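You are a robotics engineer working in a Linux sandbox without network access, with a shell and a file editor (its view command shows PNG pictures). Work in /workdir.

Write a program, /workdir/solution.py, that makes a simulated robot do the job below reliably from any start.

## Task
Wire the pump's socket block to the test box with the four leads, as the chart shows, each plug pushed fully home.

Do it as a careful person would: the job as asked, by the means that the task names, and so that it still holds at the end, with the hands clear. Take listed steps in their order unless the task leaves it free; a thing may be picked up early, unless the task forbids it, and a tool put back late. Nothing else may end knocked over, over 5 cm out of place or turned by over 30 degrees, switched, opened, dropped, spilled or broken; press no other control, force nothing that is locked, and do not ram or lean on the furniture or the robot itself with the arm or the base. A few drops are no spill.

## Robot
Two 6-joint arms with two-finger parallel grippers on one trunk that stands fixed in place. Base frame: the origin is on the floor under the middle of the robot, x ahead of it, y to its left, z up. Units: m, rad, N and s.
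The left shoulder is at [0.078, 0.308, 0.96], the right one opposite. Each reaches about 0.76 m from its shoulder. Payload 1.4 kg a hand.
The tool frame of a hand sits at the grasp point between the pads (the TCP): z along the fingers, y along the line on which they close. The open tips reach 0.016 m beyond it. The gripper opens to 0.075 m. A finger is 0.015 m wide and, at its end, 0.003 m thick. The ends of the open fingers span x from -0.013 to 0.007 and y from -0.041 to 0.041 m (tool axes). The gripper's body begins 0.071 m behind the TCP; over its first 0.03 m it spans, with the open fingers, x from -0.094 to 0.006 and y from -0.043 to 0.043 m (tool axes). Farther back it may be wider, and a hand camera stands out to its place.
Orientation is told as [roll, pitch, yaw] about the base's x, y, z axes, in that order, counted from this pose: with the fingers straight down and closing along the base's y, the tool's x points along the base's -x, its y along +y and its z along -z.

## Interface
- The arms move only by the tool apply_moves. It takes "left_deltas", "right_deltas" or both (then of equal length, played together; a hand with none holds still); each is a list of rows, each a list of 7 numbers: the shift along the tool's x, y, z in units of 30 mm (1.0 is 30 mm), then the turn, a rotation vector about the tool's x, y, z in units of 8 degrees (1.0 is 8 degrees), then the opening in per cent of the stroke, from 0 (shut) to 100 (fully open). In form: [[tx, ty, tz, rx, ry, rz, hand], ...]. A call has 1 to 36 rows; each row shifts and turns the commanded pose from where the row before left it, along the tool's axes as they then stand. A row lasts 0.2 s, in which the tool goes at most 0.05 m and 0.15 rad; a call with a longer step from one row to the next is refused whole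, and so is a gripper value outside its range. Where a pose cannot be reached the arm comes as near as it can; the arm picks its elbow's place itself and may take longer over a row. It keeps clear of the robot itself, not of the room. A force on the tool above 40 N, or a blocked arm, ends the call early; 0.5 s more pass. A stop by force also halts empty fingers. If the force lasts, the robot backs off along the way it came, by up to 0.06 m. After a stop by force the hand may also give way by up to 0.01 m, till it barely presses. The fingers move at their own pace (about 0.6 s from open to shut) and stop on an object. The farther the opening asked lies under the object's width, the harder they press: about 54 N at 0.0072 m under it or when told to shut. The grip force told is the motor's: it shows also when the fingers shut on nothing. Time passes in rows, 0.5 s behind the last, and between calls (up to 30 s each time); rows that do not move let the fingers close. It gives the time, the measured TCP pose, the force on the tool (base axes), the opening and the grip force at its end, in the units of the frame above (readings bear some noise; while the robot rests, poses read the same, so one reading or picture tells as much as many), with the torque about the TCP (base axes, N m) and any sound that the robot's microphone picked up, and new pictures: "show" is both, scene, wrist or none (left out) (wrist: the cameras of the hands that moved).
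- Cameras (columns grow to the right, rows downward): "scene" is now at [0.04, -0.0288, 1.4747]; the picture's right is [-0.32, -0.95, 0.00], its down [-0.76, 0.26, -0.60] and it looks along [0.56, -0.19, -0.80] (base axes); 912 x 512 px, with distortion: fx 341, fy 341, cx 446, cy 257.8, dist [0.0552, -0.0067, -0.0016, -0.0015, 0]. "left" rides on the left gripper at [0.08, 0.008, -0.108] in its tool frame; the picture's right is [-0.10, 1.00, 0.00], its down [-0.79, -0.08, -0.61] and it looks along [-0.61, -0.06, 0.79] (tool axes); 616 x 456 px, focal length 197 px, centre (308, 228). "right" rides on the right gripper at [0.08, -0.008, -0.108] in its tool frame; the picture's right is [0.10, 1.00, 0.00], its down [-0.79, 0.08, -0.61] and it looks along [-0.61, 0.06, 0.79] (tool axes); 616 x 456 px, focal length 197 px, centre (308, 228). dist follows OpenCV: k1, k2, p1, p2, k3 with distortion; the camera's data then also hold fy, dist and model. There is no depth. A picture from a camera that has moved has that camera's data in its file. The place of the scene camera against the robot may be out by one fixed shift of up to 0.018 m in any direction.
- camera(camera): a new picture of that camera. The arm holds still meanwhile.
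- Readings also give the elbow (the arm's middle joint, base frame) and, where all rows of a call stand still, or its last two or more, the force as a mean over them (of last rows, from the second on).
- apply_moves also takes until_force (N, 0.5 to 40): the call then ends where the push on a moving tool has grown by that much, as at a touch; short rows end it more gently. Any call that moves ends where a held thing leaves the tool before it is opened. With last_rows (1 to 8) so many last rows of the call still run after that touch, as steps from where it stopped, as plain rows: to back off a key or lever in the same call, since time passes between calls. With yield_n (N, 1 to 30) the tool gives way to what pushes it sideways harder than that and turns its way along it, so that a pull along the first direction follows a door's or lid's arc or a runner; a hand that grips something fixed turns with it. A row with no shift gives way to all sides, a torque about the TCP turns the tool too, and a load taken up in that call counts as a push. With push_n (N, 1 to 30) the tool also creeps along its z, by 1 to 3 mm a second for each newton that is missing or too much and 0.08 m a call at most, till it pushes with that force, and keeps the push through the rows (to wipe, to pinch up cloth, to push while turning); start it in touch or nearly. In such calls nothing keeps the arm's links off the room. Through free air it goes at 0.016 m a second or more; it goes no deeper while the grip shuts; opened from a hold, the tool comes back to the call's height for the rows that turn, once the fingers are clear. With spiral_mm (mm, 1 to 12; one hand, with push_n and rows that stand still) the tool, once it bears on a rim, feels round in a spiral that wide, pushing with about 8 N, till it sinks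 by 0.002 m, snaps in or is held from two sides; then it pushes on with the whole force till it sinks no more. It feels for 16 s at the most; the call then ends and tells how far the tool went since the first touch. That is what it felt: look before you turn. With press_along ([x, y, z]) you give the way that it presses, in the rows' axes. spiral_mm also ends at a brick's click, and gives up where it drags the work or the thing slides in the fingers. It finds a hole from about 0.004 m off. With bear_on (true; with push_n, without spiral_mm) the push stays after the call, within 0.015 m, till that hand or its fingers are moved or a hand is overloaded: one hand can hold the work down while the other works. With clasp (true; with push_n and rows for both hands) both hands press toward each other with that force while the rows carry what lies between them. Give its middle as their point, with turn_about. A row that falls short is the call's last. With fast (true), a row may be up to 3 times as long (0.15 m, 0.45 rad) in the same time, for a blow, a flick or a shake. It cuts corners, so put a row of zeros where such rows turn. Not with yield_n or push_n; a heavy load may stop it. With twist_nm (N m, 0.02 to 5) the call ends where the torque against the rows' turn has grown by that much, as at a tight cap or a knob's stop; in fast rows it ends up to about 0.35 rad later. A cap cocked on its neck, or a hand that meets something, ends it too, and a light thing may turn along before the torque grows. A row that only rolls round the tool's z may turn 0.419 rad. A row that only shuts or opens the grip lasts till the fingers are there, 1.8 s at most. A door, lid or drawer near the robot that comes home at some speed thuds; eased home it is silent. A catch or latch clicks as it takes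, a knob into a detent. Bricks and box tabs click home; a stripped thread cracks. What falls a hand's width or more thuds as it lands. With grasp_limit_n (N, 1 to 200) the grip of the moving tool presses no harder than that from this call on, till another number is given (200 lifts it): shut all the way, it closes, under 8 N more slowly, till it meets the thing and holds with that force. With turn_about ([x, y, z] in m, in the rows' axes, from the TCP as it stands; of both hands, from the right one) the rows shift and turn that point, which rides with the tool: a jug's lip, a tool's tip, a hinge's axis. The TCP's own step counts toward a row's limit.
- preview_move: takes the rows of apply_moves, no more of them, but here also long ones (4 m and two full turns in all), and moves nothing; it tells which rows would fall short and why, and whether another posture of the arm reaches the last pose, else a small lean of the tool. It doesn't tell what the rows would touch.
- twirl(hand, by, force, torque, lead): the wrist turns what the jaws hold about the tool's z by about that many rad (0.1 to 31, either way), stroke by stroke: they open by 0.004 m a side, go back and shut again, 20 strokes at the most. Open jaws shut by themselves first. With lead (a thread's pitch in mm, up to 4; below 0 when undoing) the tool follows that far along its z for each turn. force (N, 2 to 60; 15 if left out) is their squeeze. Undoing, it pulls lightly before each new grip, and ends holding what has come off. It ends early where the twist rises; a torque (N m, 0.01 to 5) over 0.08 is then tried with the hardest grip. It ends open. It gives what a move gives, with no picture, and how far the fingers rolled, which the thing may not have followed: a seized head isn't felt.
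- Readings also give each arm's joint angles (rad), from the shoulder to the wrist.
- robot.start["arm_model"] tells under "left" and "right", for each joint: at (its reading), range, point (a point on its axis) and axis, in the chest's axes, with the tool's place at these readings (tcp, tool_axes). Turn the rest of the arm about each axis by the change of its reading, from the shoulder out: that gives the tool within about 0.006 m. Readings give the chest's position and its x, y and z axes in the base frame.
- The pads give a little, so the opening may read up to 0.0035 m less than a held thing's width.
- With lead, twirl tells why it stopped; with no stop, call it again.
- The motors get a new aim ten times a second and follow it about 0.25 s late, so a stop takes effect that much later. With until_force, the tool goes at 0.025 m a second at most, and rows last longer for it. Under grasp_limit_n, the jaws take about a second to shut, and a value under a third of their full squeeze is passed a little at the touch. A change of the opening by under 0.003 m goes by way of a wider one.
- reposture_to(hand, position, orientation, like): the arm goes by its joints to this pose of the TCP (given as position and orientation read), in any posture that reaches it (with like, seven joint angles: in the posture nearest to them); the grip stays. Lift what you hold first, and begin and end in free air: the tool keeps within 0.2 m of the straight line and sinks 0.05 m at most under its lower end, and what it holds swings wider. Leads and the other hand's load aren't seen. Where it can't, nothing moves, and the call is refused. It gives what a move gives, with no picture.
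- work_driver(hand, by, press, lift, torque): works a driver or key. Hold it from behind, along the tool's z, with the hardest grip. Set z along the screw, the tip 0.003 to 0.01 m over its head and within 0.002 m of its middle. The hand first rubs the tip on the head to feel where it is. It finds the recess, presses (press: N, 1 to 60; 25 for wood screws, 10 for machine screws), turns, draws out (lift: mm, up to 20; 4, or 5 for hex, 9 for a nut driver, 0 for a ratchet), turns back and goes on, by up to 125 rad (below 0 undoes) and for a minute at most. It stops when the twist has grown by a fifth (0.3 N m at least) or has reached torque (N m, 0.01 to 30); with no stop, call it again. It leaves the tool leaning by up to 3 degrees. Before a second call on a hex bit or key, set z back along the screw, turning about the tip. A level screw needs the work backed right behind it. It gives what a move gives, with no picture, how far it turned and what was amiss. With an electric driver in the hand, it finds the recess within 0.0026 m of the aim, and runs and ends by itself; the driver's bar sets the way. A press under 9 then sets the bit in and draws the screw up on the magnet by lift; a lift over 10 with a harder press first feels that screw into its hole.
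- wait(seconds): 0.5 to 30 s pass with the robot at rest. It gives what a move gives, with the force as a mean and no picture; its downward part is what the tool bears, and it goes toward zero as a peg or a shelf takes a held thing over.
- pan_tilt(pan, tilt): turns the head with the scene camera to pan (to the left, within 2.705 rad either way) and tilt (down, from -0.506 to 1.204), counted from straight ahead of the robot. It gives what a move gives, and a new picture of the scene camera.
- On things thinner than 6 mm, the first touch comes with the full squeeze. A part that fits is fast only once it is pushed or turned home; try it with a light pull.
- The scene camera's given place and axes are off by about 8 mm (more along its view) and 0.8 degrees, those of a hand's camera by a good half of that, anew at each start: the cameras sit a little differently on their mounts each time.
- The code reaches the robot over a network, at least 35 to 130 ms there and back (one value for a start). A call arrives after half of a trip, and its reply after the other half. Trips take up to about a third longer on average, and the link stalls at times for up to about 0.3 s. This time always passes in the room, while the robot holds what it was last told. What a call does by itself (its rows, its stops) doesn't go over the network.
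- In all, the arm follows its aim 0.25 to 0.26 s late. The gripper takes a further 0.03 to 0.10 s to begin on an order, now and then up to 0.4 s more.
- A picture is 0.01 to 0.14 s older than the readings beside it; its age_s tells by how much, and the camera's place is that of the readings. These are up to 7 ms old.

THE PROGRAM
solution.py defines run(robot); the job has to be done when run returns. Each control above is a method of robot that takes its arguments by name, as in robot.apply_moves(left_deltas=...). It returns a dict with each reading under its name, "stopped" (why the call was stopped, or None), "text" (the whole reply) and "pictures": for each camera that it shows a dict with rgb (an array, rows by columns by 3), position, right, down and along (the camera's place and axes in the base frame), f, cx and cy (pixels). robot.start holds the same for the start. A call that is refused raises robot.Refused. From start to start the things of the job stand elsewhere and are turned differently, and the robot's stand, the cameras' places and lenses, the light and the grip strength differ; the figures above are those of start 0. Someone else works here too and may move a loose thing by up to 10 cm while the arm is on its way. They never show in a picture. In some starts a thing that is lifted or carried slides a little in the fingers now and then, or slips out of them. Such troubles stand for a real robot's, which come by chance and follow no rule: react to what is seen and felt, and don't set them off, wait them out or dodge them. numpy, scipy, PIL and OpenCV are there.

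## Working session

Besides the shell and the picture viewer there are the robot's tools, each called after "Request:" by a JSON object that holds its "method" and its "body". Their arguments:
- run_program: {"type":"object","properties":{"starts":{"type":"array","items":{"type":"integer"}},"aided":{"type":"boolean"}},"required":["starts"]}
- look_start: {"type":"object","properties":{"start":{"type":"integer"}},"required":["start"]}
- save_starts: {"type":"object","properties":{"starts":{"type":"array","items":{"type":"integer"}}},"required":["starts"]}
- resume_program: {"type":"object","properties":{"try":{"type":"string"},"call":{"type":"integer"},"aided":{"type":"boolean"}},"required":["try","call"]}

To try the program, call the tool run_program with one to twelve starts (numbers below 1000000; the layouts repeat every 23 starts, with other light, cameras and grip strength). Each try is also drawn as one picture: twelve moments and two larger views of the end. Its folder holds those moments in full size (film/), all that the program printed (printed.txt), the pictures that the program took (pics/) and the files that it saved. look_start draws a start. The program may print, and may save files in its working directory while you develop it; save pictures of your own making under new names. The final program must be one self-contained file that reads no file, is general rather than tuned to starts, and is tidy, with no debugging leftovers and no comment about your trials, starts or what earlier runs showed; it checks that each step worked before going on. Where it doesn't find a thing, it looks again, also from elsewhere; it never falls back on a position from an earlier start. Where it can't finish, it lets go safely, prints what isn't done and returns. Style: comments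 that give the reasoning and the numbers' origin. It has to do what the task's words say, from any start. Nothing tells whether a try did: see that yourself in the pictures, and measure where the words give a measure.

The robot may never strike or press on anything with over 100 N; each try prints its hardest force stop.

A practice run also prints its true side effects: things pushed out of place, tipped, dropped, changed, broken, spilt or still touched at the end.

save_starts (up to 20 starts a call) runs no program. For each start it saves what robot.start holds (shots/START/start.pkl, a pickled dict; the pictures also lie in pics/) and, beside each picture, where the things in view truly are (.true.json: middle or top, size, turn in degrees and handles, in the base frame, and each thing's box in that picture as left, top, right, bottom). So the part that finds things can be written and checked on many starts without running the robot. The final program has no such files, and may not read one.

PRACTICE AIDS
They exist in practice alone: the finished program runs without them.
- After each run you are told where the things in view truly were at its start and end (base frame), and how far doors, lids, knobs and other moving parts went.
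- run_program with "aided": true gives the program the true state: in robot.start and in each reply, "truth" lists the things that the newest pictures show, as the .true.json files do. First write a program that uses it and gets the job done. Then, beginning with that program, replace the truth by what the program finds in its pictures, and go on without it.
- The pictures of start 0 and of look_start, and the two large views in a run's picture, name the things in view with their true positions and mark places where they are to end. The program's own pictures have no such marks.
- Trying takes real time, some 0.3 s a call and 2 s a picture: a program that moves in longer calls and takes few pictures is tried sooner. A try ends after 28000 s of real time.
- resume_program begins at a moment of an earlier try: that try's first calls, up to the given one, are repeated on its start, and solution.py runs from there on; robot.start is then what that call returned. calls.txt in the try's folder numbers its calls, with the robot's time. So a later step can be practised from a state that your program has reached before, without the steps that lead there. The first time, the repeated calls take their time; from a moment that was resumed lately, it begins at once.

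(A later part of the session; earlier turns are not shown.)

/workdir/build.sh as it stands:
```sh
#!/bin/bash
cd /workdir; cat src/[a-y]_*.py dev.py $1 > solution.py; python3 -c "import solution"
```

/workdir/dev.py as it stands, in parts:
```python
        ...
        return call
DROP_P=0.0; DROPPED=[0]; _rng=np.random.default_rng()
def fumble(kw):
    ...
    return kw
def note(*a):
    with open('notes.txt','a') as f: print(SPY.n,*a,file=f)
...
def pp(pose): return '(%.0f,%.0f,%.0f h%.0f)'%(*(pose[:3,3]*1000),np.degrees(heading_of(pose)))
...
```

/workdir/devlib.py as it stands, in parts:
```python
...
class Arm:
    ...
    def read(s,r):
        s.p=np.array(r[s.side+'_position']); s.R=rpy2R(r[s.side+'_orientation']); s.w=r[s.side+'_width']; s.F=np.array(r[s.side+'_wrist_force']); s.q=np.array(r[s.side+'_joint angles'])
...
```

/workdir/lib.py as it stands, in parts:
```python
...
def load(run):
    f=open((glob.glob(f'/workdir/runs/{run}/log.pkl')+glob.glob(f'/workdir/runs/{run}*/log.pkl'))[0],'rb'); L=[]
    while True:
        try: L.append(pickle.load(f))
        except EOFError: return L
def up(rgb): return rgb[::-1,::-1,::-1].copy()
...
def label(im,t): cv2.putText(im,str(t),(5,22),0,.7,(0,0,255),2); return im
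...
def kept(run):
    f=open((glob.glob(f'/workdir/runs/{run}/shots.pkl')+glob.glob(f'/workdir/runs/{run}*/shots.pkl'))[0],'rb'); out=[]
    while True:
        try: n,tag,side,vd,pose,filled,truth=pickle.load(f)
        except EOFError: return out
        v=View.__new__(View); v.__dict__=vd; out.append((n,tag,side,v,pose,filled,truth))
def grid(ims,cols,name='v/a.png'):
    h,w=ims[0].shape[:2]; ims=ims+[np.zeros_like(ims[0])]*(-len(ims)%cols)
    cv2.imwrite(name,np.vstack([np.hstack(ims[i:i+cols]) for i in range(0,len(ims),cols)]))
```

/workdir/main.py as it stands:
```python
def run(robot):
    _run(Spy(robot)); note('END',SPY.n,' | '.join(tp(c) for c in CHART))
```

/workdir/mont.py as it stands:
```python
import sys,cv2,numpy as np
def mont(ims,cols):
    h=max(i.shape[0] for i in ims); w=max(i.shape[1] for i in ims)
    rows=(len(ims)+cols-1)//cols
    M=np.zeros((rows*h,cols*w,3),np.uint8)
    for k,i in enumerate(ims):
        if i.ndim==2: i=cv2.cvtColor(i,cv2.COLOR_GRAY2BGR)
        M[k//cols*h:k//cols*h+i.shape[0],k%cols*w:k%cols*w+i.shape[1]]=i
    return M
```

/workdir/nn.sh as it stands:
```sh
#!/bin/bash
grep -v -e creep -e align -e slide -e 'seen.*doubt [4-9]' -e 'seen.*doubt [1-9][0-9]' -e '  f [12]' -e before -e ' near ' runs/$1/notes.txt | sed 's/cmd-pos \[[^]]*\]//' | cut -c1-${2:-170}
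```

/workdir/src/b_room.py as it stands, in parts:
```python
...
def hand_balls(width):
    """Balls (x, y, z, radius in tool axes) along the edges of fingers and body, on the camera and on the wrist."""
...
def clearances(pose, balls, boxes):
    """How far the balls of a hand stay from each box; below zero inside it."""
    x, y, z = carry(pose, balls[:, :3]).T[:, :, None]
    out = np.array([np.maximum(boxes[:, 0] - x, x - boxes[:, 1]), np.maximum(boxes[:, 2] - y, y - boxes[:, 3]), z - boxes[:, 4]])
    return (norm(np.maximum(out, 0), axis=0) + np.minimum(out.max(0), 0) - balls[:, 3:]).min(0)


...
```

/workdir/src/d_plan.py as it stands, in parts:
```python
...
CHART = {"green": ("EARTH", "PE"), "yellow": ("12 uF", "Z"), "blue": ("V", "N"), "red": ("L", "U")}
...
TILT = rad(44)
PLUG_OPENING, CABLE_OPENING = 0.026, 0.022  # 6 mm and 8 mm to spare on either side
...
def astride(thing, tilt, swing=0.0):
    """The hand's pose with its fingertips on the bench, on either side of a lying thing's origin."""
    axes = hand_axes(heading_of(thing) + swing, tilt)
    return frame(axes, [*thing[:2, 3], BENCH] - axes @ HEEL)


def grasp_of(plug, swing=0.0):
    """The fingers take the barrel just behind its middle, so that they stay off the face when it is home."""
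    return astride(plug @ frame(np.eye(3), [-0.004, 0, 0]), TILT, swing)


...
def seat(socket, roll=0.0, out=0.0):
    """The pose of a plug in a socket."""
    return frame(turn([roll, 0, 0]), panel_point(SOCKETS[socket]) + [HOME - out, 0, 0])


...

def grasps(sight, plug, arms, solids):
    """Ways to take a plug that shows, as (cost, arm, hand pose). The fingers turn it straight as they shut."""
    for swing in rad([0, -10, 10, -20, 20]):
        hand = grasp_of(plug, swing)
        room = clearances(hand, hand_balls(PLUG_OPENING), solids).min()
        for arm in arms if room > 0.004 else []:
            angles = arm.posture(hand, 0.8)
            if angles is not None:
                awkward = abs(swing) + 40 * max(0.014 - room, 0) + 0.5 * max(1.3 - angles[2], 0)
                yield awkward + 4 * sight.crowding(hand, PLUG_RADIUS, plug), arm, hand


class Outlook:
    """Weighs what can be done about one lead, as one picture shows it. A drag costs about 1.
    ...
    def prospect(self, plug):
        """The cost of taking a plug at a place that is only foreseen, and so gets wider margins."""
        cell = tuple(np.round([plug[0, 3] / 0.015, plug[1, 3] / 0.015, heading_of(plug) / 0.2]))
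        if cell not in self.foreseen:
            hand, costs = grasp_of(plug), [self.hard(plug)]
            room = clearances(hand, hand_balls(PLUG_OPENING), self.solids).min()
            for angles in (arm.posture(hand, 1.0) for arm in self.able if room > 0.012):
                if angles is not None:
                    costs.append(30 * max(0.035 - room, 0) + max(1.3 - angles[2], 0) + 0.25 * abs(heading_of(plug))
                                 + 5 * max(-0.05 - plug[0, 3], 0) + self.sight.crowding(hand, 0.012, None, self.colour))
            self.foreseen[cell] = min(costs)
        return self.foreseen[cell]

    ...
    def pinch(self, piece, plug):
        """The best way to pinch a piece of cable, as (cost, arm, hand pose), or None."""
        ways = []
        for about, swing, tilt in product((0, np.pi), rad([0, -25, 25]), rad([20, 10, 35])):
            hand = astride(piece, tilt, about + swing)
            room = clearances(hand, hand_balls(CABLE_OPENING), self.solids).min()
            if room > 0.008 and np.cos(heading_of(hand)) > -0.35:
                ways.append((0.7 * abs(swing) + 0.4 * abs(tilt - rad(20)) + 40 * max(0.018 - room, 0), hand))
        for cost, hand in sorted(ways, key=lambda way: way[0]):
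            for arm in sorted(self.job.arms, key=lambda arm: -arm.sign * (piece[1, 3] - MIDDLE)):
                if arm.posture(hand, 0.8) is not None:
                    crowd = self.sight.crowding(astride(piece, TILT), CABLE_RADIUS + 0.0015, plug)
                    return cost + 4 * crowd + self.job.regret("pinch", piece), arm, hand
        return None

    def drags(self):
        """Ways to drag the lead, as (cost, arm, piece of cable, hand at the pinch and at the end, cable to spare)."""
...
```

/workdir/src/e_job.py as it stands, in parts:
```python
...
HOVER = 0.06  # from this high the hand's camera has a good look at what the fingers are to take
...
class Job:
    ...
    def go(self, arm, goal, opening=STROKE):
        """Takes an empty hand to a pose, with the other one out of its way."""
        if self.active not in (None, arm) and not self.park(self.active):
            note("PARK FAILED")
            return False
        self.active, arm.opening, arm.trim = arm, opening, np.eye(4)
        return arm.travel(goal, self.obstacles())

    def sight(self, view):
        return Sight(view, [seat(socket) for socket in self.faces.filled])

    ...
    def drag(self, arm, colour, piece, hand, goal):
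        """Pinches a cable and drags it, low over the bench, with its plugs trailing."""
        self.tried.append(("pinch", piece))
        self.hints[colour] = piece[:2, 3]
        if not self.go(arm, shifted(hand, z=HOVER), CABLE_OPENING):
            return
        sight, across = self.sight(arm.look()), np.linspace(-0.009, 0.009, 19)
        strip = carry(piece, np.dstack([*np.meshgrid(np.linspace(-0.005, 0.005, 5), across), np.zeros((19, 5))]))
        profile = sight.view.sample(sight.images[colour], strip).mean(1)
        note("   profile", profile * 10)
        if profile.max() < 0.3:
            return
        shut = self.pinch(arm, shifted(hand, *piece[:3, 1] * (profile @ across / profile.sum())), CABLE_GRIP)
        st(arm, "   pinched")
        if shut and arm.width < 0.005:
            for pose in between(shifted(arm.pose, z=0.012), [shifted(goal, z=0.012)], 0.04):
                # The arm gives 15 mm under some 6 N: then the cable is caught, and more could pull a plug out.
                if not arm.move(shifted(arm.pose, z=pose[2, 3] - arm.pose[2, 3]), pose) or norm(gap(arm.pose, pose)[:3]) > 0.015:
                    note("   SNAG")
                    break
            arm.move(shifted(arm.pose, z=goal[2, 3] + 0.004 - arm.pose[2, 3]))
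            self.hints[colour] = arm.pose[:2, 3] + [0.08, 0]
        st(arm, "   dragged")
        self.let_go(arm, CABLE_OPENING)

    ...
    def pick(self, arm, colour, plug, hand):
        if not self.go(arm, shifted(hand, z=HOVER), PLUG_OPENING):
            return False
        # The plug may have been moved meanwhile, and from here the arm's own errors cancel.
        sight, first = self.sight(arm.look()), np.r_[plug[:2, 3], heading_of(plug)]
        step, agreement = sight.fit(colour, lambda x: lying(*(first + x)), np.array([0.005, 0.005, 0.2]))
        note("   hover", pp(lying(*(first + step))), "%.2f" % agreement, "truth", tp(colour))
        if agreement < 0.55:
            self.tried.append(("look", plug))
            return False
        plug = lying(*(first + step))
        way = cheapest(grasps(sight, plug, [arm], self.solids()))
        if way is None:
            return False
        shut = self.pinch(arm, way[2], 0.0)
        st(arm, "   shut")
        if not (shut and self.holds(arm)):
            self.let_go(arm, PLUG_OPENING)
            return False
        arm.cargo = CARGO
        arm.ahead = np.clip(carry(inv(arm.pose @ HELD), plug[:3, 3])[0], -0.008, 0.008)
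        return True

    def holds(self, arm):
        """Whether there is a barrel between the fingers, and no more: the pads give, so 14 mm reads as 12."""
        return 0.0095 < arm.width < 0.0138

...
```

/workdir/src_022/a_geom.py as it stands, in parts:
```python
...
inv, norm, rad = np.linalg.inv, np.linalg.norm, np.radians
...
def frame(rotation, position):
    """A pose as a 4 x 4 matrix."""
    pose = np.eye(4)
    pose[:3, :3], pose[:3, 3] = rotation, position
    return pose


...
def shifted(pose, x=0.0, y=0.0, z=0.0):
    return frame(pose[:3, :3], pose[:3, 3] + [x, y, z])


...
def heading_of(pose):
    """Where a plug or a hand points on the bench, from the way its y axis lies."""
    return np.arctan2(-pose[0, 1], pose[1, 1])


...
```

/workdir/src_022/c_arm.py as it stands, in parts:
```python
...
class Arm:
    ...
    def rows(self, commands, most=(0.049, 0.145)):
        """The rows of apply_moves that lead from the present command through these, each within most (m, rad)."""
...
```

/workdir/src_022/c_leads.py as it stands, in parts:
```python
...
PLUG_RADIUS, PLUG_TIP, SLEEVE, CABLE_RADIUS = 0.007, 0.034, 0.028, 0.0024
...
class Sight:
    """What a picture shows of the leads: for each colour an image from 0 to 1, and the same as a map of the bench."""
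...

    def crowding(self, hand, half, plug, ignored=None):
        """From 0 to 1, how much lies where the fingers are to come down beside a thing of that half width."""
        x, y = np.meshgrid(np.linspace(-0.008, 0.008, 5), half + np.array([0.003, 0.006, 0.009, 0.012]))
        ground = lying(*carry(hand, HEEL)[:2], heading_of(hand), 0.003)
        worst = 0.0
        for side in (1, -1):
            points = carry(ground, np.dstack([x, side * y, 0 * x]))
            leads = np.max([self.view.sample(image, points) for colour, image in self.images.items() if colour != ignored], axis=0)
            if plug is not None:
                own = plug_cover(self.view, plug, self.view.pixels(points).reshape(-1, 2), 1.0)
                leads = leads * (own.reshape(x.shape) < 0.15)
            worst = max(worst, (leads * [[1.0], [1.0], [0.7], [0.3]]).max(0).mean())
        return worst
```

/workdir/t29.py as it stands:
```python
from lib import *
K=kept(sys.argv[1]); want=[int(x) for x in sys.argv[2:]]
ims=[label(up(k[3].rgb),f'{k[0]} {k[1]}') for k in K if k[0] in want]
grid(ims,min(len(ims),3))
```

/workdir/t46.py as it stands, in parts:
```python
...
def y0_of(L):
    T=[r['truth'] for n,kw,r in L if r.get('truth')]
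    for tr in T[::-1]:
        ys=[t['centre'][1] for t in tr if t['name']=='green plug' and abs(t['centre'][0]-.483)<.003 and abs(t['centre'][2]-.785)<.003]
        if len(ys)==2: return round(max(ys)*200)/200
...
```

```bash
cd /workdir; ./nn.sh 022_start4 200 | sed -n '/== red L/,$p' | head -90; python3 t29.py 022_start4 555 570 575 580 585
```

```text
482 == red L
487 view right (-20,-585,200 h-0)
488    seen red (181,-597,-38 h-5) 0.87 38 doubt 0.0
488    seen red (190,-543,-38 h1) 0.84 38 doubt 0.0
488    orders [3.6 3.3] [0.4 0.2] []
488    drag 0.8 (-28,-570,-25 h-73) (-98,-570,-25 h-73) -> (109,-596,-38 h-1)
488    truth (188,-544,-38 h0 t90) (180,-599,-38 h-5 t90)
488   do drag -2.51 right ['(-28,-568,-43 h-73)', '(-28,-570,-25 h-73)', '(-98,-570,-25 h-73)']
491    profile [0.  0.  0.  0.  0.1 2.2 6.6 9.5 9.8 7.9 3.5 0.6 0.  0.  0.  0.  0.  0.  0. ]
494    down pos [ -28.8 -569.1  -24.7]  goal-pos [ 0.  -1.1 -0.3  0.2 -0.1 -0.1] F [ 0.4 -0.3  5.3] w 0.0219 sq 0.4
495    pinched pos [ -29.1 -570.   -24.7]   F [-2.2  1.3  6.2] w 0.0019 sq 52.1
500    dragged pos [ -95.7 -569.9  -21. ]   F [ 1.  -0.3  2.5] w 0.0019 sq 52.5
503 == red L
505 view right (-20,-585,200 h-0)
506    seen red (114,-596,-38 h-5) 0.88 38 doubt 0.0
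506    seen red (129,-541,-38 h2) 0.87 38 doubt 0.0
506    orders [0.4 3. ] [0. 0.] []
506    truth (128,-543,-38 h1 t90) (114,-597,-38 h-5 t90)
506   do fit_plug 0.00 right ['(114,-596,-38 h-5)', '(104,-595,-26 h-5)']
509    hover (113,-597,-38 h-4) 0.87 truth (128,-543,-38 h1 t90) (114,-597,-38 h-5 t90)
516    down pos [ 101.9 -596.5  -26.2]  goal-pos [ 1.3  0.6  0.4 -0.  -0.4  0.5] F [-5.   1.9  5.9] w 0.0258 sq 0.1
517    shut pos [ 104.9 -598.9  -26.2]   F [-0.6  0.7  3.9] w 0.0123 sq 51.8
524    carried True pos [ -86.5 -212.5   50.8]   F [-1.2 -1.6 -0.6] w 0.0123 sq 51.9
528    in hand [-1.8 -0.1 -6.7] 0.83 ahead -2.0 true (-47.0,-212.5,7.0 t90) rel (0.6,-1.4,0.9)
536    touch [0.8 0.1 2.3] true (-27.0,-215.4,0.0 t90) rel (-0.1,-0.5,1.3)
541    8 N [6.  0.2 2.3] true (-22.0,-215.4,0.0 t90) rel (-0.2,-0.6,1.4)
543       ! ['heard: snap', 'stopped in row 5 (right hand): the arm was blocked; the commanded pose is now the measured one']
548    pressed [10.5  0.2  2.2] True
551 == red U
554 view right (-20,-585,200 h-0)
555    seen red (127,-520,-38 h-37) 0.85 38 doubt 0.0
555    orders [3.2] [inf] []
555    drag 4.5 (-41,-435,-25 h-1) (-78,-420,-25 h-1) -> (95,-501,-38 h-29)
555    truth (137,-529,-38 h144 t90) (-16,-215,0 h0 t90)
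555   do drag 1.31 right ['(-38,-435,-43 h-26)', '(-41,-435,-25 h-1)', '(-78,-420,-25 h-1)']
559    profile [ 0.   0.   0.   0.   0.   0.   0.   0.5  4.4  9.2 10.  10.   8.6  4.2  0.5  0.   0.   0.   0. ]
562    down pos [ -35.1 -433.2   -9.9]  goal-pos [ -4.9  -0.7 -15.2  -0.9   2.7  -0.8] F [-22.2  -1.6  20.5] w 0.0216 sq 0.1
563       ! ['stopped in row 1 (right hand): the force on the tool passed its limit at 40 N (the readings are from after the stop); the commanded pose is now the me']
563    pinched pos [ -34.6 -433.3   -9. ]   F [-4.4  1.3  2.6] w 0.0001 sq 0.3
563    dragged pos [ -34.6 -433.3   -9. ]   F [-4.4  1.3  2.6] w 0.0001 sq 0.3
566 == red U
569 view right (-100,-455,140 h-0)
570    seen red (127,-523,-38 h-37) 0.85 38 doubt 0.0
570    orders [3.2] [inf] []
570    drag 6.0 (-40,-436,-25 h-1) (-105,-409,-25 h-1) -> (68,-490,-38 h-27)
570    truth (137,-529,-38 h144 t90) (-16,-215,0 h0 t90)
572 view right (-20,-585,200 h-0)
573    seen red (126,-521,-38 h-36) 0.86 38 doubt 0.0
573    orders [0.7] [0.7] []
573    truth (137,-529,-38 h144 t90) (-16,-215,0 h0 t90)
573   do fit_plug 0.00 right ['(126,-521,-38 h-36)', '(117,-517,-26 h-16)']
576    hover (124,-522,-38 h-37) 0.86 truth (137,-529,-38 h144 t90) (-16,-215,0 h0 t90)
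579    down pos [ 112.3 -516.9  -26.5]  goal-pos [ 2.7 -0.9  0.7  0.  -0.9  0.1] F [-2.2  0.1  6.4] w 0.0261 sq 0.1
580    shut pos [ 114.8 -518.   -26.7]   F [-1.2  0.5  4. ] w 0.0115 sq 52.1
587    carried True pos [-90.5 -44.9  48.2]   F [ 0.9 -0.7  1.5] w 0.0115 sq 51.4
591    in hand [ 0.3 -0.5 -9.8] 0.78 ahead 0.0 true (-33.0,-44.3,8.0 t94) rel (21.1,0.0,2.4)
598    touch [-5.   2.8  3. ] true (-14.0,-42.3,1.0 t93) rel (20.7,0.1,1.9)
604    8 N [2.  0.  0.5] true (-7.0,-45.3,-2.0 t94) rel (20.6,-0.3,2.1)
608       ! ['heard: snap']
612    pressed [13.6  0.1  0.8] True
623    seated EARTH [-3.5] 0.67 truth (-16,-0,0 h0 t90) (-16,-295,0 h-1 t90)
623    seated EARTH [-0.3] 0.77 truth (-16,-0,0 h0 t90) (-16,-295,0 h-1 t90)
623    seated PE [4.] 0.75 truth (-16,-0,0 h0 t90) (-16,-295,0 h-1 t90)
623    seated PE [0.9] 0.80 truth (-16,-0,0 h0 t90) (-16,-295,0 h-1 t90)
623    seated 12 uF [3.7] 0.76 truth (-16,-375,0 h0 t90) (-16,-135,0 h0 t90)
623    seated 12 uF [-1.3] 0.83 truth (-16,-375,0 h0 t90) (-16,-135,0 h0 t90)
623    seated Z [2.8] 0.78 truth (-16,-375,0 h0 t90) (-16,-135,0 h0 t90)
623    seated Z [2.7] 0.82 truth (-16,-375,0 h0 t90) (-16,-135,0 h0 t90)
623    seated V [2.9] 0.80 truth (-16,-255,0 h-1 t90) (-16,-90,0 h0 t89)
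623    seated V [2.] 0.82 truth (-16,-255,0 h-1 t90) (-16,-90,0 h0 t89)
623    seated N [3.6] 0.71 truth (-16,-255,0 h-1 t90) (-16,-90,0 h0 t89)
623    seated N [0.2] 0.82 truth (-16,-255,0 h-1 t90) (-16,-90,0 h0 t89)
623    seated L [1.7] 0.83 truth (-0,-45,0 h-179 t91) (-16,-215,0 h0 t90)
623    seated L [1.9] 0.84 truth (-0,-45,0 h-179 t91) (-16,-215,0 h0 t90)
623    seated U [0.4] 0.80 truth (-0,-45,0 h-179 t91) (-16,-215,0 h0 t90)
623    seated U [1.3] 0.83 truth (-0,-45,0 h-179 t91) (-16,-215,0 h0 t90)
627 END 627 (-16,-0,0 h0 t90) (-16,-295,0 h-1 t90) | (-16,-375,0 h0 t90) (-16,-135,0 h0 t90) | (-16,-255,0 h-1 t90) (-16,-90,0 h0 t89) | (-0,-45,0 h-179 t91) (-16,-215,0 h0 t90)
```

View /workdir/v/a.png

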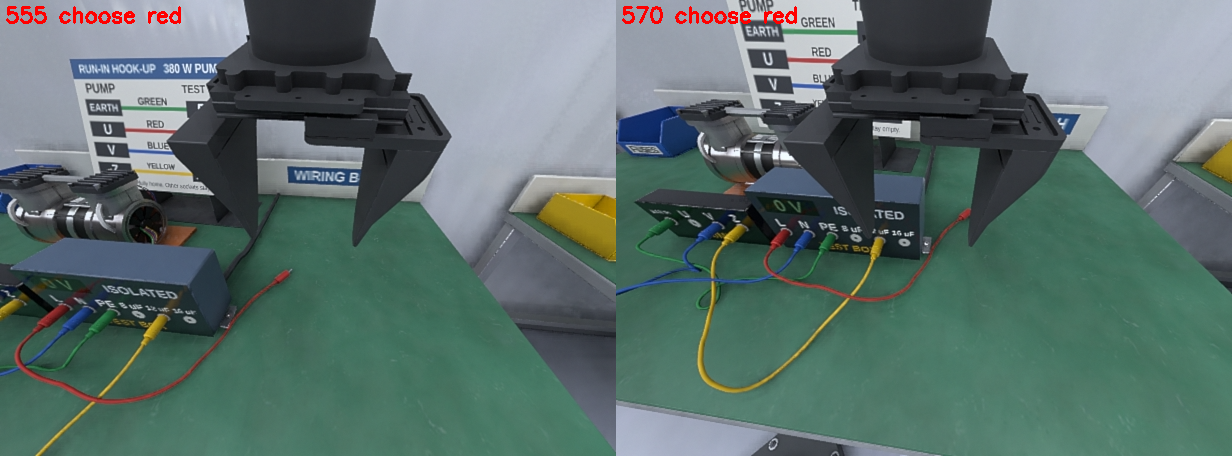

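```bash
cd /workdir; cat > t51.py <<'E'
from lib import *
import lib; exec(open("dev.py").read(),lib.__dict__); from lib import *; Job.sight=lib._sight
lib.note=print
lib.tp=lambda c:""
from t46 import y0_of
run=sys.argv[1]; want=[int(x) for x in sys.argv[2:]]
L=load(run)
class R: start=L[0][2]
J=Job(R)
y0=y0_of(L)
J.panel=frame(np.eye(3),[.491,y0,.785])
for a in J.arms: a.base=inv(J.panel)
for n,tag,side,v,pose,filled,truth in kept(run):
    if tag.split()[0] in('survey','choose') and (not want or n in want):
        c=tag.split()[1]; J.faces.filled=filled; so=[s for s in CHART[c] if s not in filled][0]
        O=Outlook(J,J.sight(v),c,so)
        for e in O.ends:
            print(pp(e.plug),[round(1000*clearances(grasp_of(e.plug,s),hand_balls(PLUG_OPENING),O.solids).min()) for s in rad([0,10,20,30])])
            for count,piece in enumerate(e.line,1):
                if piece is None or count>30: continue
                rooms=[(clearances(astride(piece,t,s),hand_balls(CABLE_OPENING),O.solids).min(),np.degrees(s),np.degrees(t)) for s in rad([0,-25,25]) for t in rad([20,10,35])]
                w=O.pinch(piece,e.plug)
                print(count,pp(piece),np.array(max(rooms))*[1000,1,1],w and '%.2f'%w[0])
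        D=sorted(O.drags(),key=lambda w:w[0]); print(len(D))
        for d in D[:8]: print('%.2f'%d[0],pp(d[3]),pp(d[4]),pp(d[5]))
E
python3 t51.py 022_start4 555
```

```text
   seen red (127,-520,-38 h-37) 0.85 38 doubt 0.0
   seen red (-82,-314,-38 h81) 0.39 32 doubt 6.9
   seen red (-78,-259,-38 h86) 0.35 38 doubt 7.9
(127,-520,-38 h-37) [-37, -16, 2, 23]
1 (98,-497,-43 h-42) [-2.3 25.  10. ] None
2 (90,-491,-43 h-39) [-2.8 25.  20. ] None
3 (82,-485,-43 h-35) [-2.1 25.  10. ] None
4 (73,-480,-43 h-31) [-5.1 25.  10. ] None
5 (64,-475,-43 h-27) [-8.6 25.  10. ] None
6 (55,-471,-43 h-25) [-12.3  25.   10. ] None
7 (46,-467,-43 h-24) [-16.3  25.   35. ] None
8 (37,-463,-43 h-19) [-17.3 -25.   10. ] None
9 (27,-461,-43 h-12) [-16.9  25.   35. ] None
10 (17,-459,-43 h-10) [-16.8   0.   35. ] None
11 (8,-456,-43 h-18) [-17.8   0.   35. ] None
12 (-2,-453,-43 h-21) [-17.3   0.   35. ] None
13 (-11,-449,-43 h-24) [-15.5  25.   35. ] None
14 (-20,-444,-43 h-26) [-8. 25. 35.] None
15 (-29,-440,-43 h-27) [-3.1 25.  35. ] None
16 (-38,-435,-43 h-26) [ 6.8 25.  35. ] None
17 (-47,-431,-43 h-28) [13.4 25.  35. ] 0.60
18 (-55,-425,-43 h-36) [ 8.8 25.  35. ] 0.78
19 (-62,-418,-43 h-45) [  9. -25.  10.] 0.69
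20 (-68,-410,-43 h-52) [ 13.3 -25.   10. ] 0.56
21 (-73,-401,-43 h-59) [  7.2 -25.   10. ] None
22 (-77,-392,-43 h-65) [  0.3 -25.   10. ] None
23 (-81,-383,-43 h-71) [ -7.3 -25.   10. ] None
24 (-83,-373,-43 h-75) [-11.  25.  35.] None
25 (-85,-363,-43 h-79) [-8.2 25.  35. ] None
26 (-86,-353,-43 h-83) [-4.2 25.  35. ] None
27 (-87,-343,-43 h-87) [ 1.9 25.  35. ] None
28 (-87,-333,-43 h-90) [ 2.6  0.  20. ] None
29 (-86,-323,-43 h-94) [ 4.9  0.  20. ] None
30 (-85,-313,-43 h-97) [ 1.4  0.  10. ] None
40
4.46 (-67,-415,-26 h-77) (-116,-366,-26 h-77) (72,-485,-38 h-32)
4.47 (-67,-415,-26 h-77) (-82,-378,-26 h-77) (102,-503,-38 h-34)
4.49 (-67,-415,-26 h-77) (-93,-351,-26 h-77) (83,-487,-38 h-37)
4.51 (-67,-415,-26 h-77) (-144,-338,-26 h-77) (40,-462,-38 h-33)
4.51 (-67,-415,-26 h-77) (-67,-345,-26 h-77) (98,-496,-38 h-40)
4.55 (-67,-415,-26 h-77) (-109,-314,-26 h-77) (58,-462,-38 h-41)
4.57 (-67,-415,-26 h-77) (-67,-305,-26 h-77) (80,-473,-38 h-47)
4.60 (-67,-415,-26 h-77) (-25,-314,-26 h-77) (104,-495,-38 h-48)
```

```bash
cd /workdir; python3 - <<'E'
def sub(f,a,b):
    s=open(f).read(); assert s.count(a)==1,(f,a,s.count(a)); open(f,'w').write(s.replace(a,b))
P='src/d_plan.py'; J='src/e_job.py'
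sub(P,'''def grasps(sight, plug, arms, solids):
    """Ways to take a plug that shows, as (cost, arm, hand pose). The fingers turn it straight as they shut."""
    for swing in rad([0, -10, 10, -20, 20]):
        hand = grasp_of(plug, swing)
        room = clearances(hand, hand_balls(PLUG_OPENING), solids).min()
''','''def widening(thing, hand):
    """How much wider the fingers open for a thing that lies askew between them; they turn it straight as they shut."""
    return round(0.02 * np.tan(heading_of(hand) - heading_of(thing)) ** 2, 3)


def grasps(sight, plug, arms, solids):
    """Ways to take a plug that shows, as (cost, arm, hand pose)."""
    for swing in rad([0, -10, 10, -20, 20, -30, 30, -40, 40]):
        hand = grasp_of(plug, swing)
        room = clearances(hand, hand_balls(PLUG_OPENING + widening(plug, hand)), solids).min()
''')
sub(P,'''                awkward = abs(swing) + 40 * max(0.014 - room, 0) + 0.5 * max(1.3 - angles[2], 0)
                yield awkward + 4 * sight.crowding(hand, PLUG_RADIUS, plug), arm, hand''',
'''                awkward = abs(swing) + swing ** 2 + 40 * max(0.014 - room, 0) + 0.5 * max(1.3 - angles[2], 0)
                yield awkward + 4 * sight.crowding(hand, PLUG_RADIUS + widening(plug, hand) / 2, plug), arm, hand''')
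sub(P,'''rad([0, -25, 25]), rad([20, 10, 35])):
            hand = astride(piece, tilt, about + swing)
            room = clearances(hand, hand_balls(CABLE_OPENING), self.solids).min()''','''rad([0, -25, 25, -40, 40]), rad([20, 10, 35])):
            hand = astride(piece, tilt, about + swing)
            room = clearances(hand, hand_balls(CABLE_OPENING + widening(piece, hand) / 2), self.solids).min()''')
sub(P,'ways.append((0.7 * abs(swing) + 0.4','ways.append((1.6 * swing ** 2 + 0.4')
sub(J,'if not self.go(arm, shifted(hand, z=HOVER), CABLE_OPENING):','if not self.go(arm, shifted(hand, z=HOVER), CABLE_OPENING + widening(piece, hand) / 2):')
sub(J,'''        shut = self.pinch(arm, way[2], 0.0)''','''        arm.opening = PLUG_OPENING + widening(plug, way[2])
        shut = self.pinch(arm, way[2], 0.0)''')
E
python3 t34.py 022_start4 555 2>&1 | tail -4; python3 t34.py 022_start12 2>&1 | grep -v seen | cut -c1-200 | head -70
```

```text
   seen red (-78,-259,-38 h86) 0.35 38 doubt 7.9
   orders [0.8] [0.8] []
    opt 0.00 fit_plug right ['(127,-520,-38 h-37)', '(118,-517,-26 h-7)']
    1.4s
== 93 green EARTH left (60,191,130 h-35) truth [([168.0, 132.0, -38.0], 3.0), ([171.0, 78.0, -38.0], 3.0)]
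   orders [4.2 3.4] [0.8 inf] []
   drag 1.1 (-27,128,-25 h30) (-166,185,-25 h30) -> (10,157,-38 h-15)
    opt 0.75 fit_plug left ['(156,125,-38 h3)', '(146,125,-26 h3)']
    opt -2.34 drag left ['(-29,127,-43 h30)', '(-27,128,-25 h30)', '(-166,185,-25 h30)']
    5.6s
== 115 green EARTH left (-19,175,201 h0) truth [([27.0, 155.0, -38.0], -12.0), ([56.0, 96.0, -38.0], -15.0)]
   orders [1.2 1.6] [0.5 1.5] []
    opt 0.00 fit_plug left ['(44,91,-38 h-16)', '(34,93,-26 h-6)']
    opt 0.40 fit_plug left ['(16,150,-38 h-11)', '(7,148,-26 h29)']
    1.3s
== 135 green EARTH left (-20,174,200 h-0) truth [([-29.0, 161.0, -38.0], 0.0), ([55.0, 95.0, -38.0], -12.0)]
   orders [1.  1.5] [0.5 1.2] []
    opt 0.00 fit_plug left ['(44,91,-38 h-12)', '(34,92,-26 h-2)']
    opt 0.50 fit_plug left ['(-39,155,-38 h-1)', '(-48,152,-26 h39)']
    1.5s
== 186 green PE left (64,202,134 h-34) truth [([-28.0, 161.0, -38.0], 0.0), ([-15.0, 5.0, 0.0], 0.0)]
   orders [1.2] [1.2] []
    opt 0.50 fit_plug left ['(-36,156,-38 h-0)', '(-45,153,-26 h40)']
    1.2s
== 234 blue V left (54,201,130 h-34) truth [([3.0, 218.0, -38.0], 244.0), ([6.0, 191.0, -39.0], 231.0)]
   orders [4.8 3.6] [2.2 3.2] []
   drag 1.1 (-118,69,-25 h54) (-182,42,-25 h54) -> (-40,159,-38 h43)
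    opt 2.05 fit_plug left ['(-1,205,-38 h77)', '(-3,195,-26 h77)']
    opt 1.33 fit_plug left ['(-17,166,-38 h-129)', '(-14,175,-26 h-89)']
    opt -1.61 drag left ['(-119,67,-43 h54)', '(-118,69,-25 h54)', '(-182,42,-25 h54)']
    6.7s
== 253 blue V left (-99,41,144 h0) truth [([-13.0, 198.0, -37.0], 226.0), ([-42.0, 144.0, -38.0], 215.0)]
   orders [0.2 2. ] [0.  1.8] []
    opt 0.00 fit_plug left ['(-20,189,-38 h47)', '(-27,182,-26 h47)']
    opt 1.82 fit_plug left ['(-52,136,-38 h37)', '(-58,129,-26 h57)']
    1.7s
== 294 blue N left (-23,174,203 h0) truth [([-8.0, -85.0, 0.0], 179.0), ([-36.0, 120.0, -39.0], 63.0)]
   orders [0.5] [0.5] []
    opt 0.00 fit_plug left ['(-43,109,-38 h63)', '(-49,101,-26 h43)']
    1.5s
== 343 red L right (61,-603,124 h35) truth [([231.0, -567.0, -38.0], -27.0), ([207.0, -615.0, -38.0], -27.0)]
   orders [3.7 6.7] [0.5 inf] []
   drag 1.1 (31,-548,-25 h-48) (-159,-548,-25 h-48) -> (16,-586,-38 h-6)
    opt 0.00 fit_plug right ['(201,-616,-38 h-27)', '(192,-613,-26 h-17)']
    opt -2.58 drag right ['(29,-547,-43 h-48)', '(31,-548,-25 h-48)', '(-159,-548,-25 h-48)']
    9.3s
== 367 red L right (-19,-586,204 h-0) truth [([113.0, -506.0, -39.0], 10.0), ([22.0, -596.0, -38.0], -14.0)]
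   orders [1.5 1. ] [1.1 0.8] []
    opt 0.51 fit_plug right ['(13,-596,-38 h-15)', '(3,-597,-26 h15)']
    opt 0.00 fit_plug right ['(106,-510,-38 h10)', '(97,-514,-26 h40)']
    1.2s
== 380 red L right (60,-606,130 h35) truth [([116.0, -505.0, -38.0], 14.0), ([22.0, -596.0, -38.0], -14.0)]
   orders [1.4 0.7] [1.2 0.5] []
    opt 0.71 fit_plug right ['(18,-599,-38 h-15)', '(9,-599,-26 h15)']
    opt 0.00 fit_plug right ['(115,-509,-38 h14)', '(106,-513,-26 h34)']
    1.3s
== 398 red L right (-21,-587,202 h0) truth [([66.0, -508.0, -38.0], 21.0), ([22.0, -596.0, -38.0], -15.0)]
   orders [2.4 3.2] [1.3 3.9] []
   drag 1.0 (-68,-524,-25 h-3) (-105,-509,-25 h-23) -> (19,-518,-38 h7)
    opt 0.00 fit_plug right ['(13,-596,-38 h-15)', '(4,-597,-26 h15)']
    opt 1.75 fit_plug right ['(56,-513,-38 h20)', '(46,-516,-26 h20)']
    opt -1.32 drag right ['(-70,-524,-43 h-3)', '(-68,-524,-25 h-3)', '(-105,-509,-25 h-23)']
    6.6s
== 416 red L right (-18,-584,203 h0) truth [([25.0, -506.0, -38.0], 11.0), ([22.0, -596.0, -38.0], -14.0)]
   orders [2.2 2.1] [1.4 1.8] []
   drag 1.4 (-67,-506,-25 h-18) (-95,-535,-25 h17) -> (-12,-515,-38 h11)
    opt 0.11 fit_plug right ['(13,-598,-38 h-13)', '(3,-600,-26 h27)']
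    opt 0.00 fit_plug right ['(17,-510,-38 h11)', '(8,-508,-26 h-29)']
    opt -0.67 drag right ['(-69,-506,-43 h-18)', '(-67,-506,-25 h-18)', '(-95,-535,-25 h17)']
    5.8s
== 437 red L right (-20,-585,201 h0) truth [([-4.0, -506.0, -38.0], 16.0), ([22.0, -597.0, -38.0], -10.0)]
   orders [2.3 3.2] [1.8 2.6] []
   drag 1.2 (-57,-522,-25 h7) (-94,-507,-25 h-23) -> (-50,-514,-38 h2)
    opt 0.00 fit_plug right ['(-13,-511,-38 h17)', '(-22,-510,-26 h-23)']
```

```bash
cd /workdir; python3 - <<'E'
def sub(f,a,b):
    s=open(f).read(); assert s.count(a)==1,(f,a,s.count(a)); open(f,'w').write(s.replace(a,b))
P='src/d_plan.py'; J='src/e_job.py'; C='src/c_leads.py'
sub(C,'''    def crowding(self, hand, half, plug, ignored=None):
        """From 0 to 1, how much lies where the fingers are to come down beside a thing of that half width."""
        x, y = np.meshgrid(np.linspace(-0.008, 0.008, 5), half + np.array([0.003, 0.006, 0.009, 0.012]))''','''    def crowding(self, hand, near, far, plug, ignored=None):
        """From 0 to 1, how much lies in the way of fingers that shut from far to near, but for the plug itself."""
        x, y = np.meshgrid(np.linspace(-0.008, 0.008, 5), [*np.linspace(near, far, 4), far + 0.003, far + 0.006])''')
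sub(C,'(leads * [[1.0], [1.0], [0.7], [0.3]]).max(0).mean())','(leads.T * [1, 1, 1, 1, 0.7, 0.3]).max(1).mean())')
sub(P,'''        room = clearances(hand, hand_balls(PLUG_OPENING + widening(plug, hand)), solids).min()
''','''        opening = PLUG_OPENING + widening(plug, hand)
        room = clearances(hand, hand_balls(opening), solids).min()
''')
sub(P,'sight.crowding(hand, PLUG_RADIUS + widening(plug, hand) / 2, plug)','sight.crowding(hand, PLUG_RADIUS + 0.003, opening / 2, plug)')
sub(P,'''                    costs.append(30 * max(0.035 - room, 0) + max(1.3 - angles[2], 0) + 0.25 * abs(heading_of(plug))
                                 + 5 * max(-0.05 - plug[0, 3], 0) + self.sight.crowding(hand, 0.012, None, self.colour))''',
'''                    costs.append(30 * max(0.035 - room, 0) + max(1.3 - angles[2], 0) + 0.25 * abs(heading_of(plug))
                                 + 5 * max(-0.05 - plug[0, 3], 0) + self.sight.crowding(hand, 0.015, 0.018, None, self.colour))''')
sub(P,'''                    crowd = self.sight.crowding(astride(piece, TILT), CABLE_RADIUS + 0.0015, plug)''',
'''                    crowd = self.sight.crowding(astride(piece, TILT), 0.007, 0.01 + widening(piece, hand) / 4, plug)''')
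E
sed -i 's/^y0={.*/from t46 import y0_of; y0=y0_of(L) or .13/' t34.py
python3 t34.py 022_start12 2>&1 | grep -v seen | cut -c1-200 | head -90
```

```text
== 93 green EARTH left (60,191,130 h-35) truth [([168.0, 127.0, -38.0], 3.0), ([171.0, 73.0, -38.0], 3.0)]
   orders [4.2 3.4] [0.8 inf] []
   drag 1.1 (-27,128,-25 h30) (-166,185,-25 h30) -> (10,157,-38 h-15)
    opt 0.75 fit_plug left ['(156,125,-38 h3)', '(146,125,-26 h3)']
    opt -2.34 drag left ['(-29,127,-43 h30)', '(-27,128,-25 h30)', '(-166,185,-25 h30)']
    5.1s
== 115 green EARTH left (-19,175,201 h0) truth [([27.0, 150.0, -38.0], -12.0), ([56.0, 91.0, -38.0], -15.0)]
   orders [1.4 2.5] [0.6 2.3] []
   drag 1.0 (-85,181,-25 h-26) (-149,154,-25 h9) -> (-44,155,-38 h-4)
    opt 0.00 fit_plug left ['(44,91,-38 h-16)', '(35,94,-26 h-16)']
    opt 1.12 fit_plug left ['(16,150,-38 h-11)', '(7,154,-26 h-31)']
    opt -0.38 drag left ['(-87,182,-43 h-26)', '(-85,181,-25 h-26)', '(-149,154,-25 h9)']
    5.9s
== 135 green EARTH left (-20,174,200 h-0) truth [([-29.0, 156.0, -38.0], 0.0), ([55.0, 90.0, -38.0], -12.0)]
   orders [1.1 2.8] [0.6 2.5] []
    opt 0.00 fit_plug left ['(44,91,-38 h-12)', '(34,93,-26 h-12)']
    opt 1.73 fit_plug left ['(-39,155,-38 h-1)', '(-48,152,-26 h39)']
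    1.2s
== 186 green PE left (64,202,134 h-34) truth [([-28.0, 156.0, -38.0], 0.0), ([-15.0, 0.0, 0.0], 0.0)]
   orders [2.7] [2.8] []
   drag 4.0 (-82,154,-25 h9) (-122,154,-25 h-0) -> (-76,155,-38 h3)
    opt 0.68 fit_plug left ['(-36,156,-38 h-0)', '(-46,159,-26 h-20)']
    opt 1.86 drag left ['(-84,153,-43 h9)', '(-82,154,-25 h9)', '(-122,154,-25 h-0)']
    1.8s
== 234 blue V left (54,201,130 h-34) truth [([3.0, 213.0, -38.0], 244.0), ([6.0, 186.0, -39.0], 231.0)]
   orders [4.8 3.6] [2.2 3.5] []
   drag 1.1 (-118,69,-25 h54) (-182,42,-25 h54) -> (-40,159,-38 h43)
    opt 2.05 fit_plug left ['(-1,205,-38 h77)', '(-3,195,-26 h77)']
    opt 1.64 fit_plug left ['(-17,166,-38 h-129)', '(-14,175,-26 h-89)']
    opt -1.61 drag left ['(-119,67,-43 h54)', '(-118,69,-25 h54)', '(-182,42,-25 h54)']
    5.7s
== 253 blue V left (-99,41,144 h0) truth [([-13.0, 193.0, -37.0], 226.0), ([-42.0, 139.0, -38.0], 215.0)]
   orders [0.2 2.9] [0.  2.7] []
    opt 0.00 fit_plug left ['(-20,189,-38 h47)', '(-27,182,-26 h47)']
    opt 2.68 fit_plug left ['(-52,136,-38 h37)', '(-58,129,-26 h57)']
    1.2s
== 294 blue N left (-23,174,203 h0) truth [([-8.0, -90.0, 0.0], 179.0), ([-36.0, 115.0, -39.0], 63.0)]
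   orders [0.5] [0.5] []
    opt 0.00 fit_plug left ['(-43,109,-38 h63)', '(-49,101,-26 h43)']
    1.2s
== 343 red L right (61,-603,124 h35) truth [([231.0, -572.0, -38.0], -27.0), ([207.0, -620.0, -38.0], -27.0)]
   orders [3.5 6.7] [0.2 inf] []
   drag 1.1 (31,-548,-25 h-48) (-159,-548,-25 h-48) -> (16,-586,-38 h-6)
    opt 0.00 fit_plug right ['(201,-616,-38 h-27)', '(192,-612,-26 h-27)']
    opt -2.37 drag right ['(29,-547,-43 h-48)', '(31,-548,-25 h-48)', '(-159,-548,-25 h-48)']
    7.1s
== 367 red L right (-19,-586,204 h-0) truth [([113.0, -511.0, -39.0], 10.0), ([22.0, -601.0, -38.0], -14.0)]
   orders [2.9 1.4] [2.5 1.2] []
   drag 2.0 (21,-513,-25 h-8) (-44,-540,-25 h22) -> (39,-520,-38 h8)
    opt 1.49 fit_plug right ['(13,-596,-38 h-15)', '(3,-596,-26 h5)']
    opt 0.00 fit_plug right ['(106,-510,-38 h10)', '(97,-513,-26 h30)']
    opt 0.54 drag right ['(19,-513,-43 h-8)', '(21,-513,-25 h-8)', '(-44,-540,-25 h22)']
    5.9s
== 380 red L right (60,-606,130 h35) truth [([116.0, -510.0, -38.0], 14.0), ([22.0, -601.0, -38.0], -14.0)]
   orders [2.1 0.8] [1.9 0.6] []
    opt 1.32 fit_plug right ['(18,-599,-38 h-15)', '(9,-600,-26 h25)']
    opt 0.00 fit_plug right ['(115,-509,-38 h14)', '(106,-513,-26 h34)']
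    1.2s
== 398 red L right (-21,-587,202 h0) truth [([66.0, -513.0, -38.0], 21.0), ([22.0, -601.0, -38.0], -15.0)]
   orders [3.8 3.2] [2.7 3.9] []
   drag 1.0 (-68,-524,-25 h-3) (-105,-509,-25 h-23) -> (19,-518,-38 h7)
    opt 0.63 fit_plug right ['(13,-596,-38 h-15)', '(4,-597,-26 h15)']
    opt 0.91 fit_plug right ['(56,-513,-38 h20)', '(46,-516,-26 h20)']
    opt -2.16 drag right ['(-70,-524,-43 h-3)', '(-68,-524,-25 h-3)', '(-105,-509,-25 h-23)']
    5.4s
== 416 red L right (-18,-584,203 h0) truth [([25.0, -511.0, -38.0], 11.0), ([22.0, -601.0, -38.0], -14.0)]
   orders [3.6 3.1] [3.  3.2] []
   drag 1.3 (-67,-506,-25 h-18) (-95,-535,-25 h17) -> (-12,-515,-38 h11)
    opt 0.67 fit_plug right ['(13,-598,-38 h-13)', '(3,-599,-26 h17)']
    opt 0.31 fit_plug right ['(17,-510,-38 h11)', '(8,-514,-26 h31)']
    opt -1.78 drag right ['(-69,-506,-43 h-18)', '(-67,-506,-25 h-18)', '(-95,-535,-25 h17)']
    4.6s
== 437 red L right (-20,-585,201 h0) truth [([-4.0, -511.0, -38.0], 16.0), ([22.0, -602.0, -38.0], -10.0)]
   orders [3.3 3.3] [3.3 2.8] []
   drag 1.2 (-57,-522,-25 h7) (-94,-507,-25 h-23) -> (-50,-514,-38 h2)
    opt 0.49 fit_plug right ['(-13,-511,-38 h17)', '(-22,-515,-26 h27)']
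    opt 0.12 fit_plug right ['(13,-599,-38 h-10)', '(4,-594,-26 h-40)']
    opt -2.05 drag right ['(-59,-522,-43 h7)', '(-57,-522,-25 h7)', '(-94,-507,-25 h-23)']
    4.0s
== 455 red L right (-21,-587,203 h-0) truth [([-3.0, -513.0, -38.0], 17.0), ([-19.0, -596.0, -38.0], -5.0)]
   orders [2.9 2.4] [2.9 1.9] []
   drag 1.4 (-73,-591,-25 h2) (-113,-591,-25 h-0) -> (-67,-592,-38 h-2)
    opt 0.65 fit_plug right ['(-13,-513,-38 h18)', '(-22,-513,-26 h-12)']
    opt 0.00 fit_plug right ['(-28,-593,-38 h-4)', '(-37,-595,-26 h26)']
    opt -0.97 drag right ['(-75,-591,-43 h2)', '(-73,-591,-25 h2)', '(-113,-591,-25 h-0)']
    3.3s
== 472 red L right (-17,-587,203 h0) truth [([-3.0, -514.0, -38.0], 17.0), ([-60.0, -595.0, -38.0], 2.0)]
   orders [5.6 3.4] [3.5 inf] []
   drag 4.5 (-55,-526,-25 h10) (-92,-510,-25 h-23) -> (-48,-517,-38 h4)
    opt 4.47 fit_plug right ['(-11,-513,-38 h18)', '(-20,-518,-26 h38)']
```

```bash
cd /workdir; cat > t52.py <<'E'
from lib import *
K=kept(sys.argv[1]); want=[int(x) for x in sys.argv[2:]]; ims=[]
for k in K:
    if k[0] in want:
        S=Sight(k[3],[seat(s) for s in k[5]]); I=S.images
        c=np.dstack([I['red']+I['yellow'],I['green']+I['yellow'],I['blue']])
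        ims+=[label(up(k[3].rgb),f'{k[0]} {k[1]}'),up(np.uint8(np.clip(c,0,1)*255))]
grid(ims,2)
E
python3 t52.py 022_start12 186 416
```

```text
(no output)
```

View /workdir/v/a.png

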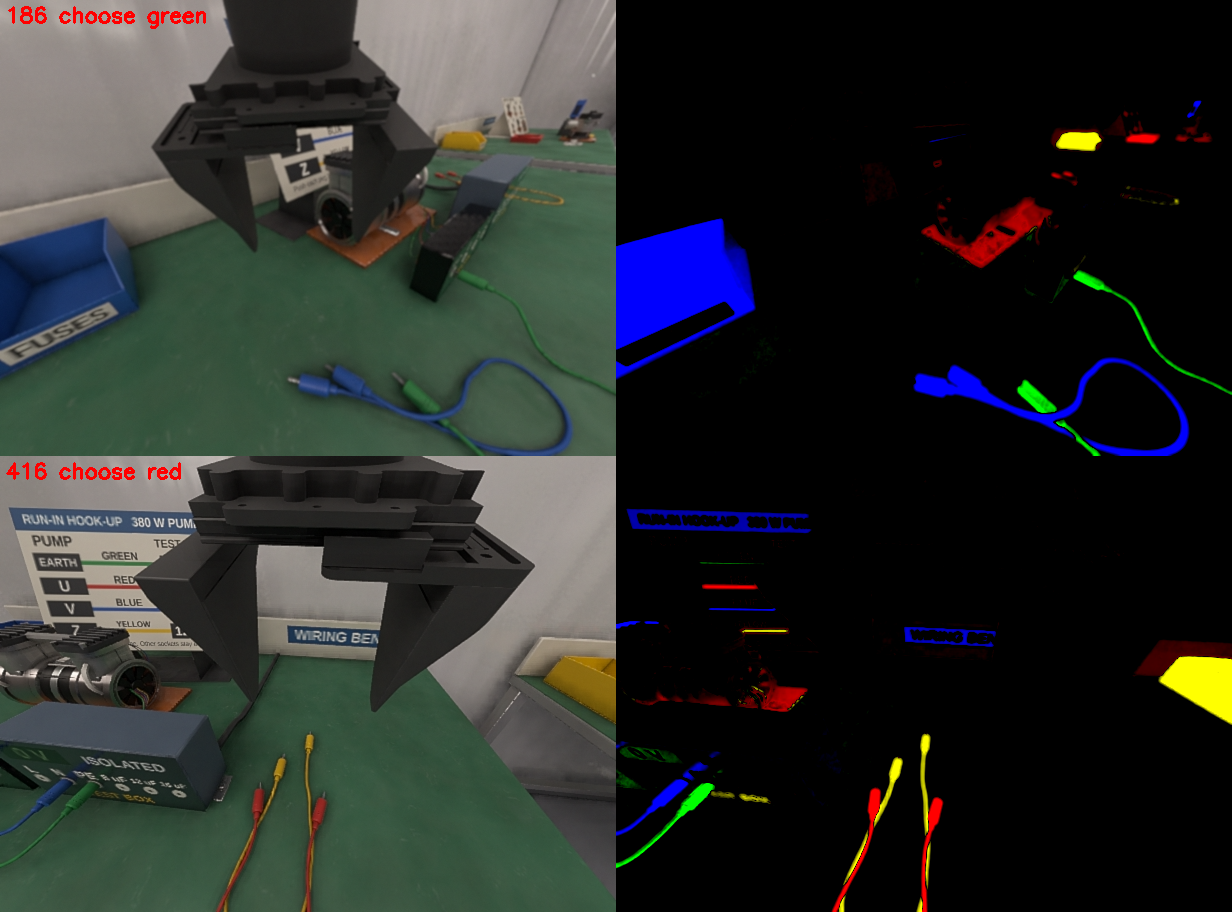

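```bash
cd /workdir; python3 - <<'E'
s=open('dev.py').read()
a=s.index('DROP_P=0.0'); b=s.index('def note(*a):')
s=s[:a]+'''DROPS={}; _rng=np.random.default_rng(); _calls={}
def fumble(kw):
    """Practice only: opens the grip in the middle of a carry, to try the recovery. DROPS: {n-th take: n-th call with the plug}"""
    key=next(iter(kw)); rows=kw[key]; f=_sys._getframe(2); names=[]
    while f: names.append(f.f_code.co_name); f=f.f_back
    if 'JOB' in globals() and JOB.active and len(JOB.active.cargo) and JOB.holds(JOB.active) and 'fit_plug' in names and not {'press','put_back','pick','let_go'}&set(names):
        n=sum(t[0]=='take' for t in JOB.tried); _calls[n]=_calls.get(n,0)+1
        if n in DROPS and _calls[n]>=DROPS[n] and len(rows)<=32:
            del DROPS[n]; k=int(_rng.integers(0,len(rows))); note('  EMULATED DROP row',k,'of',len(rows),names[:6],pp(JOB.active.pose))
            kw={key:rows[:k]+[[0]*6+[35]]*2+[[0]*7]+rows[k:]}
    return kw
'''+s[b:]
open('dev.py','w').write(s)
open('main_drop.py','w').write('''DROPS.update({int(n):int(_rng.integers(1,9)) for n in _rng.choice(np.arange(1,9),2,replace=False)})
'''+open('main.py').read())
E
./build.sh main_drop.py; rm -rf src_023; cp -r src src_023
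```

```text
(no output)
```

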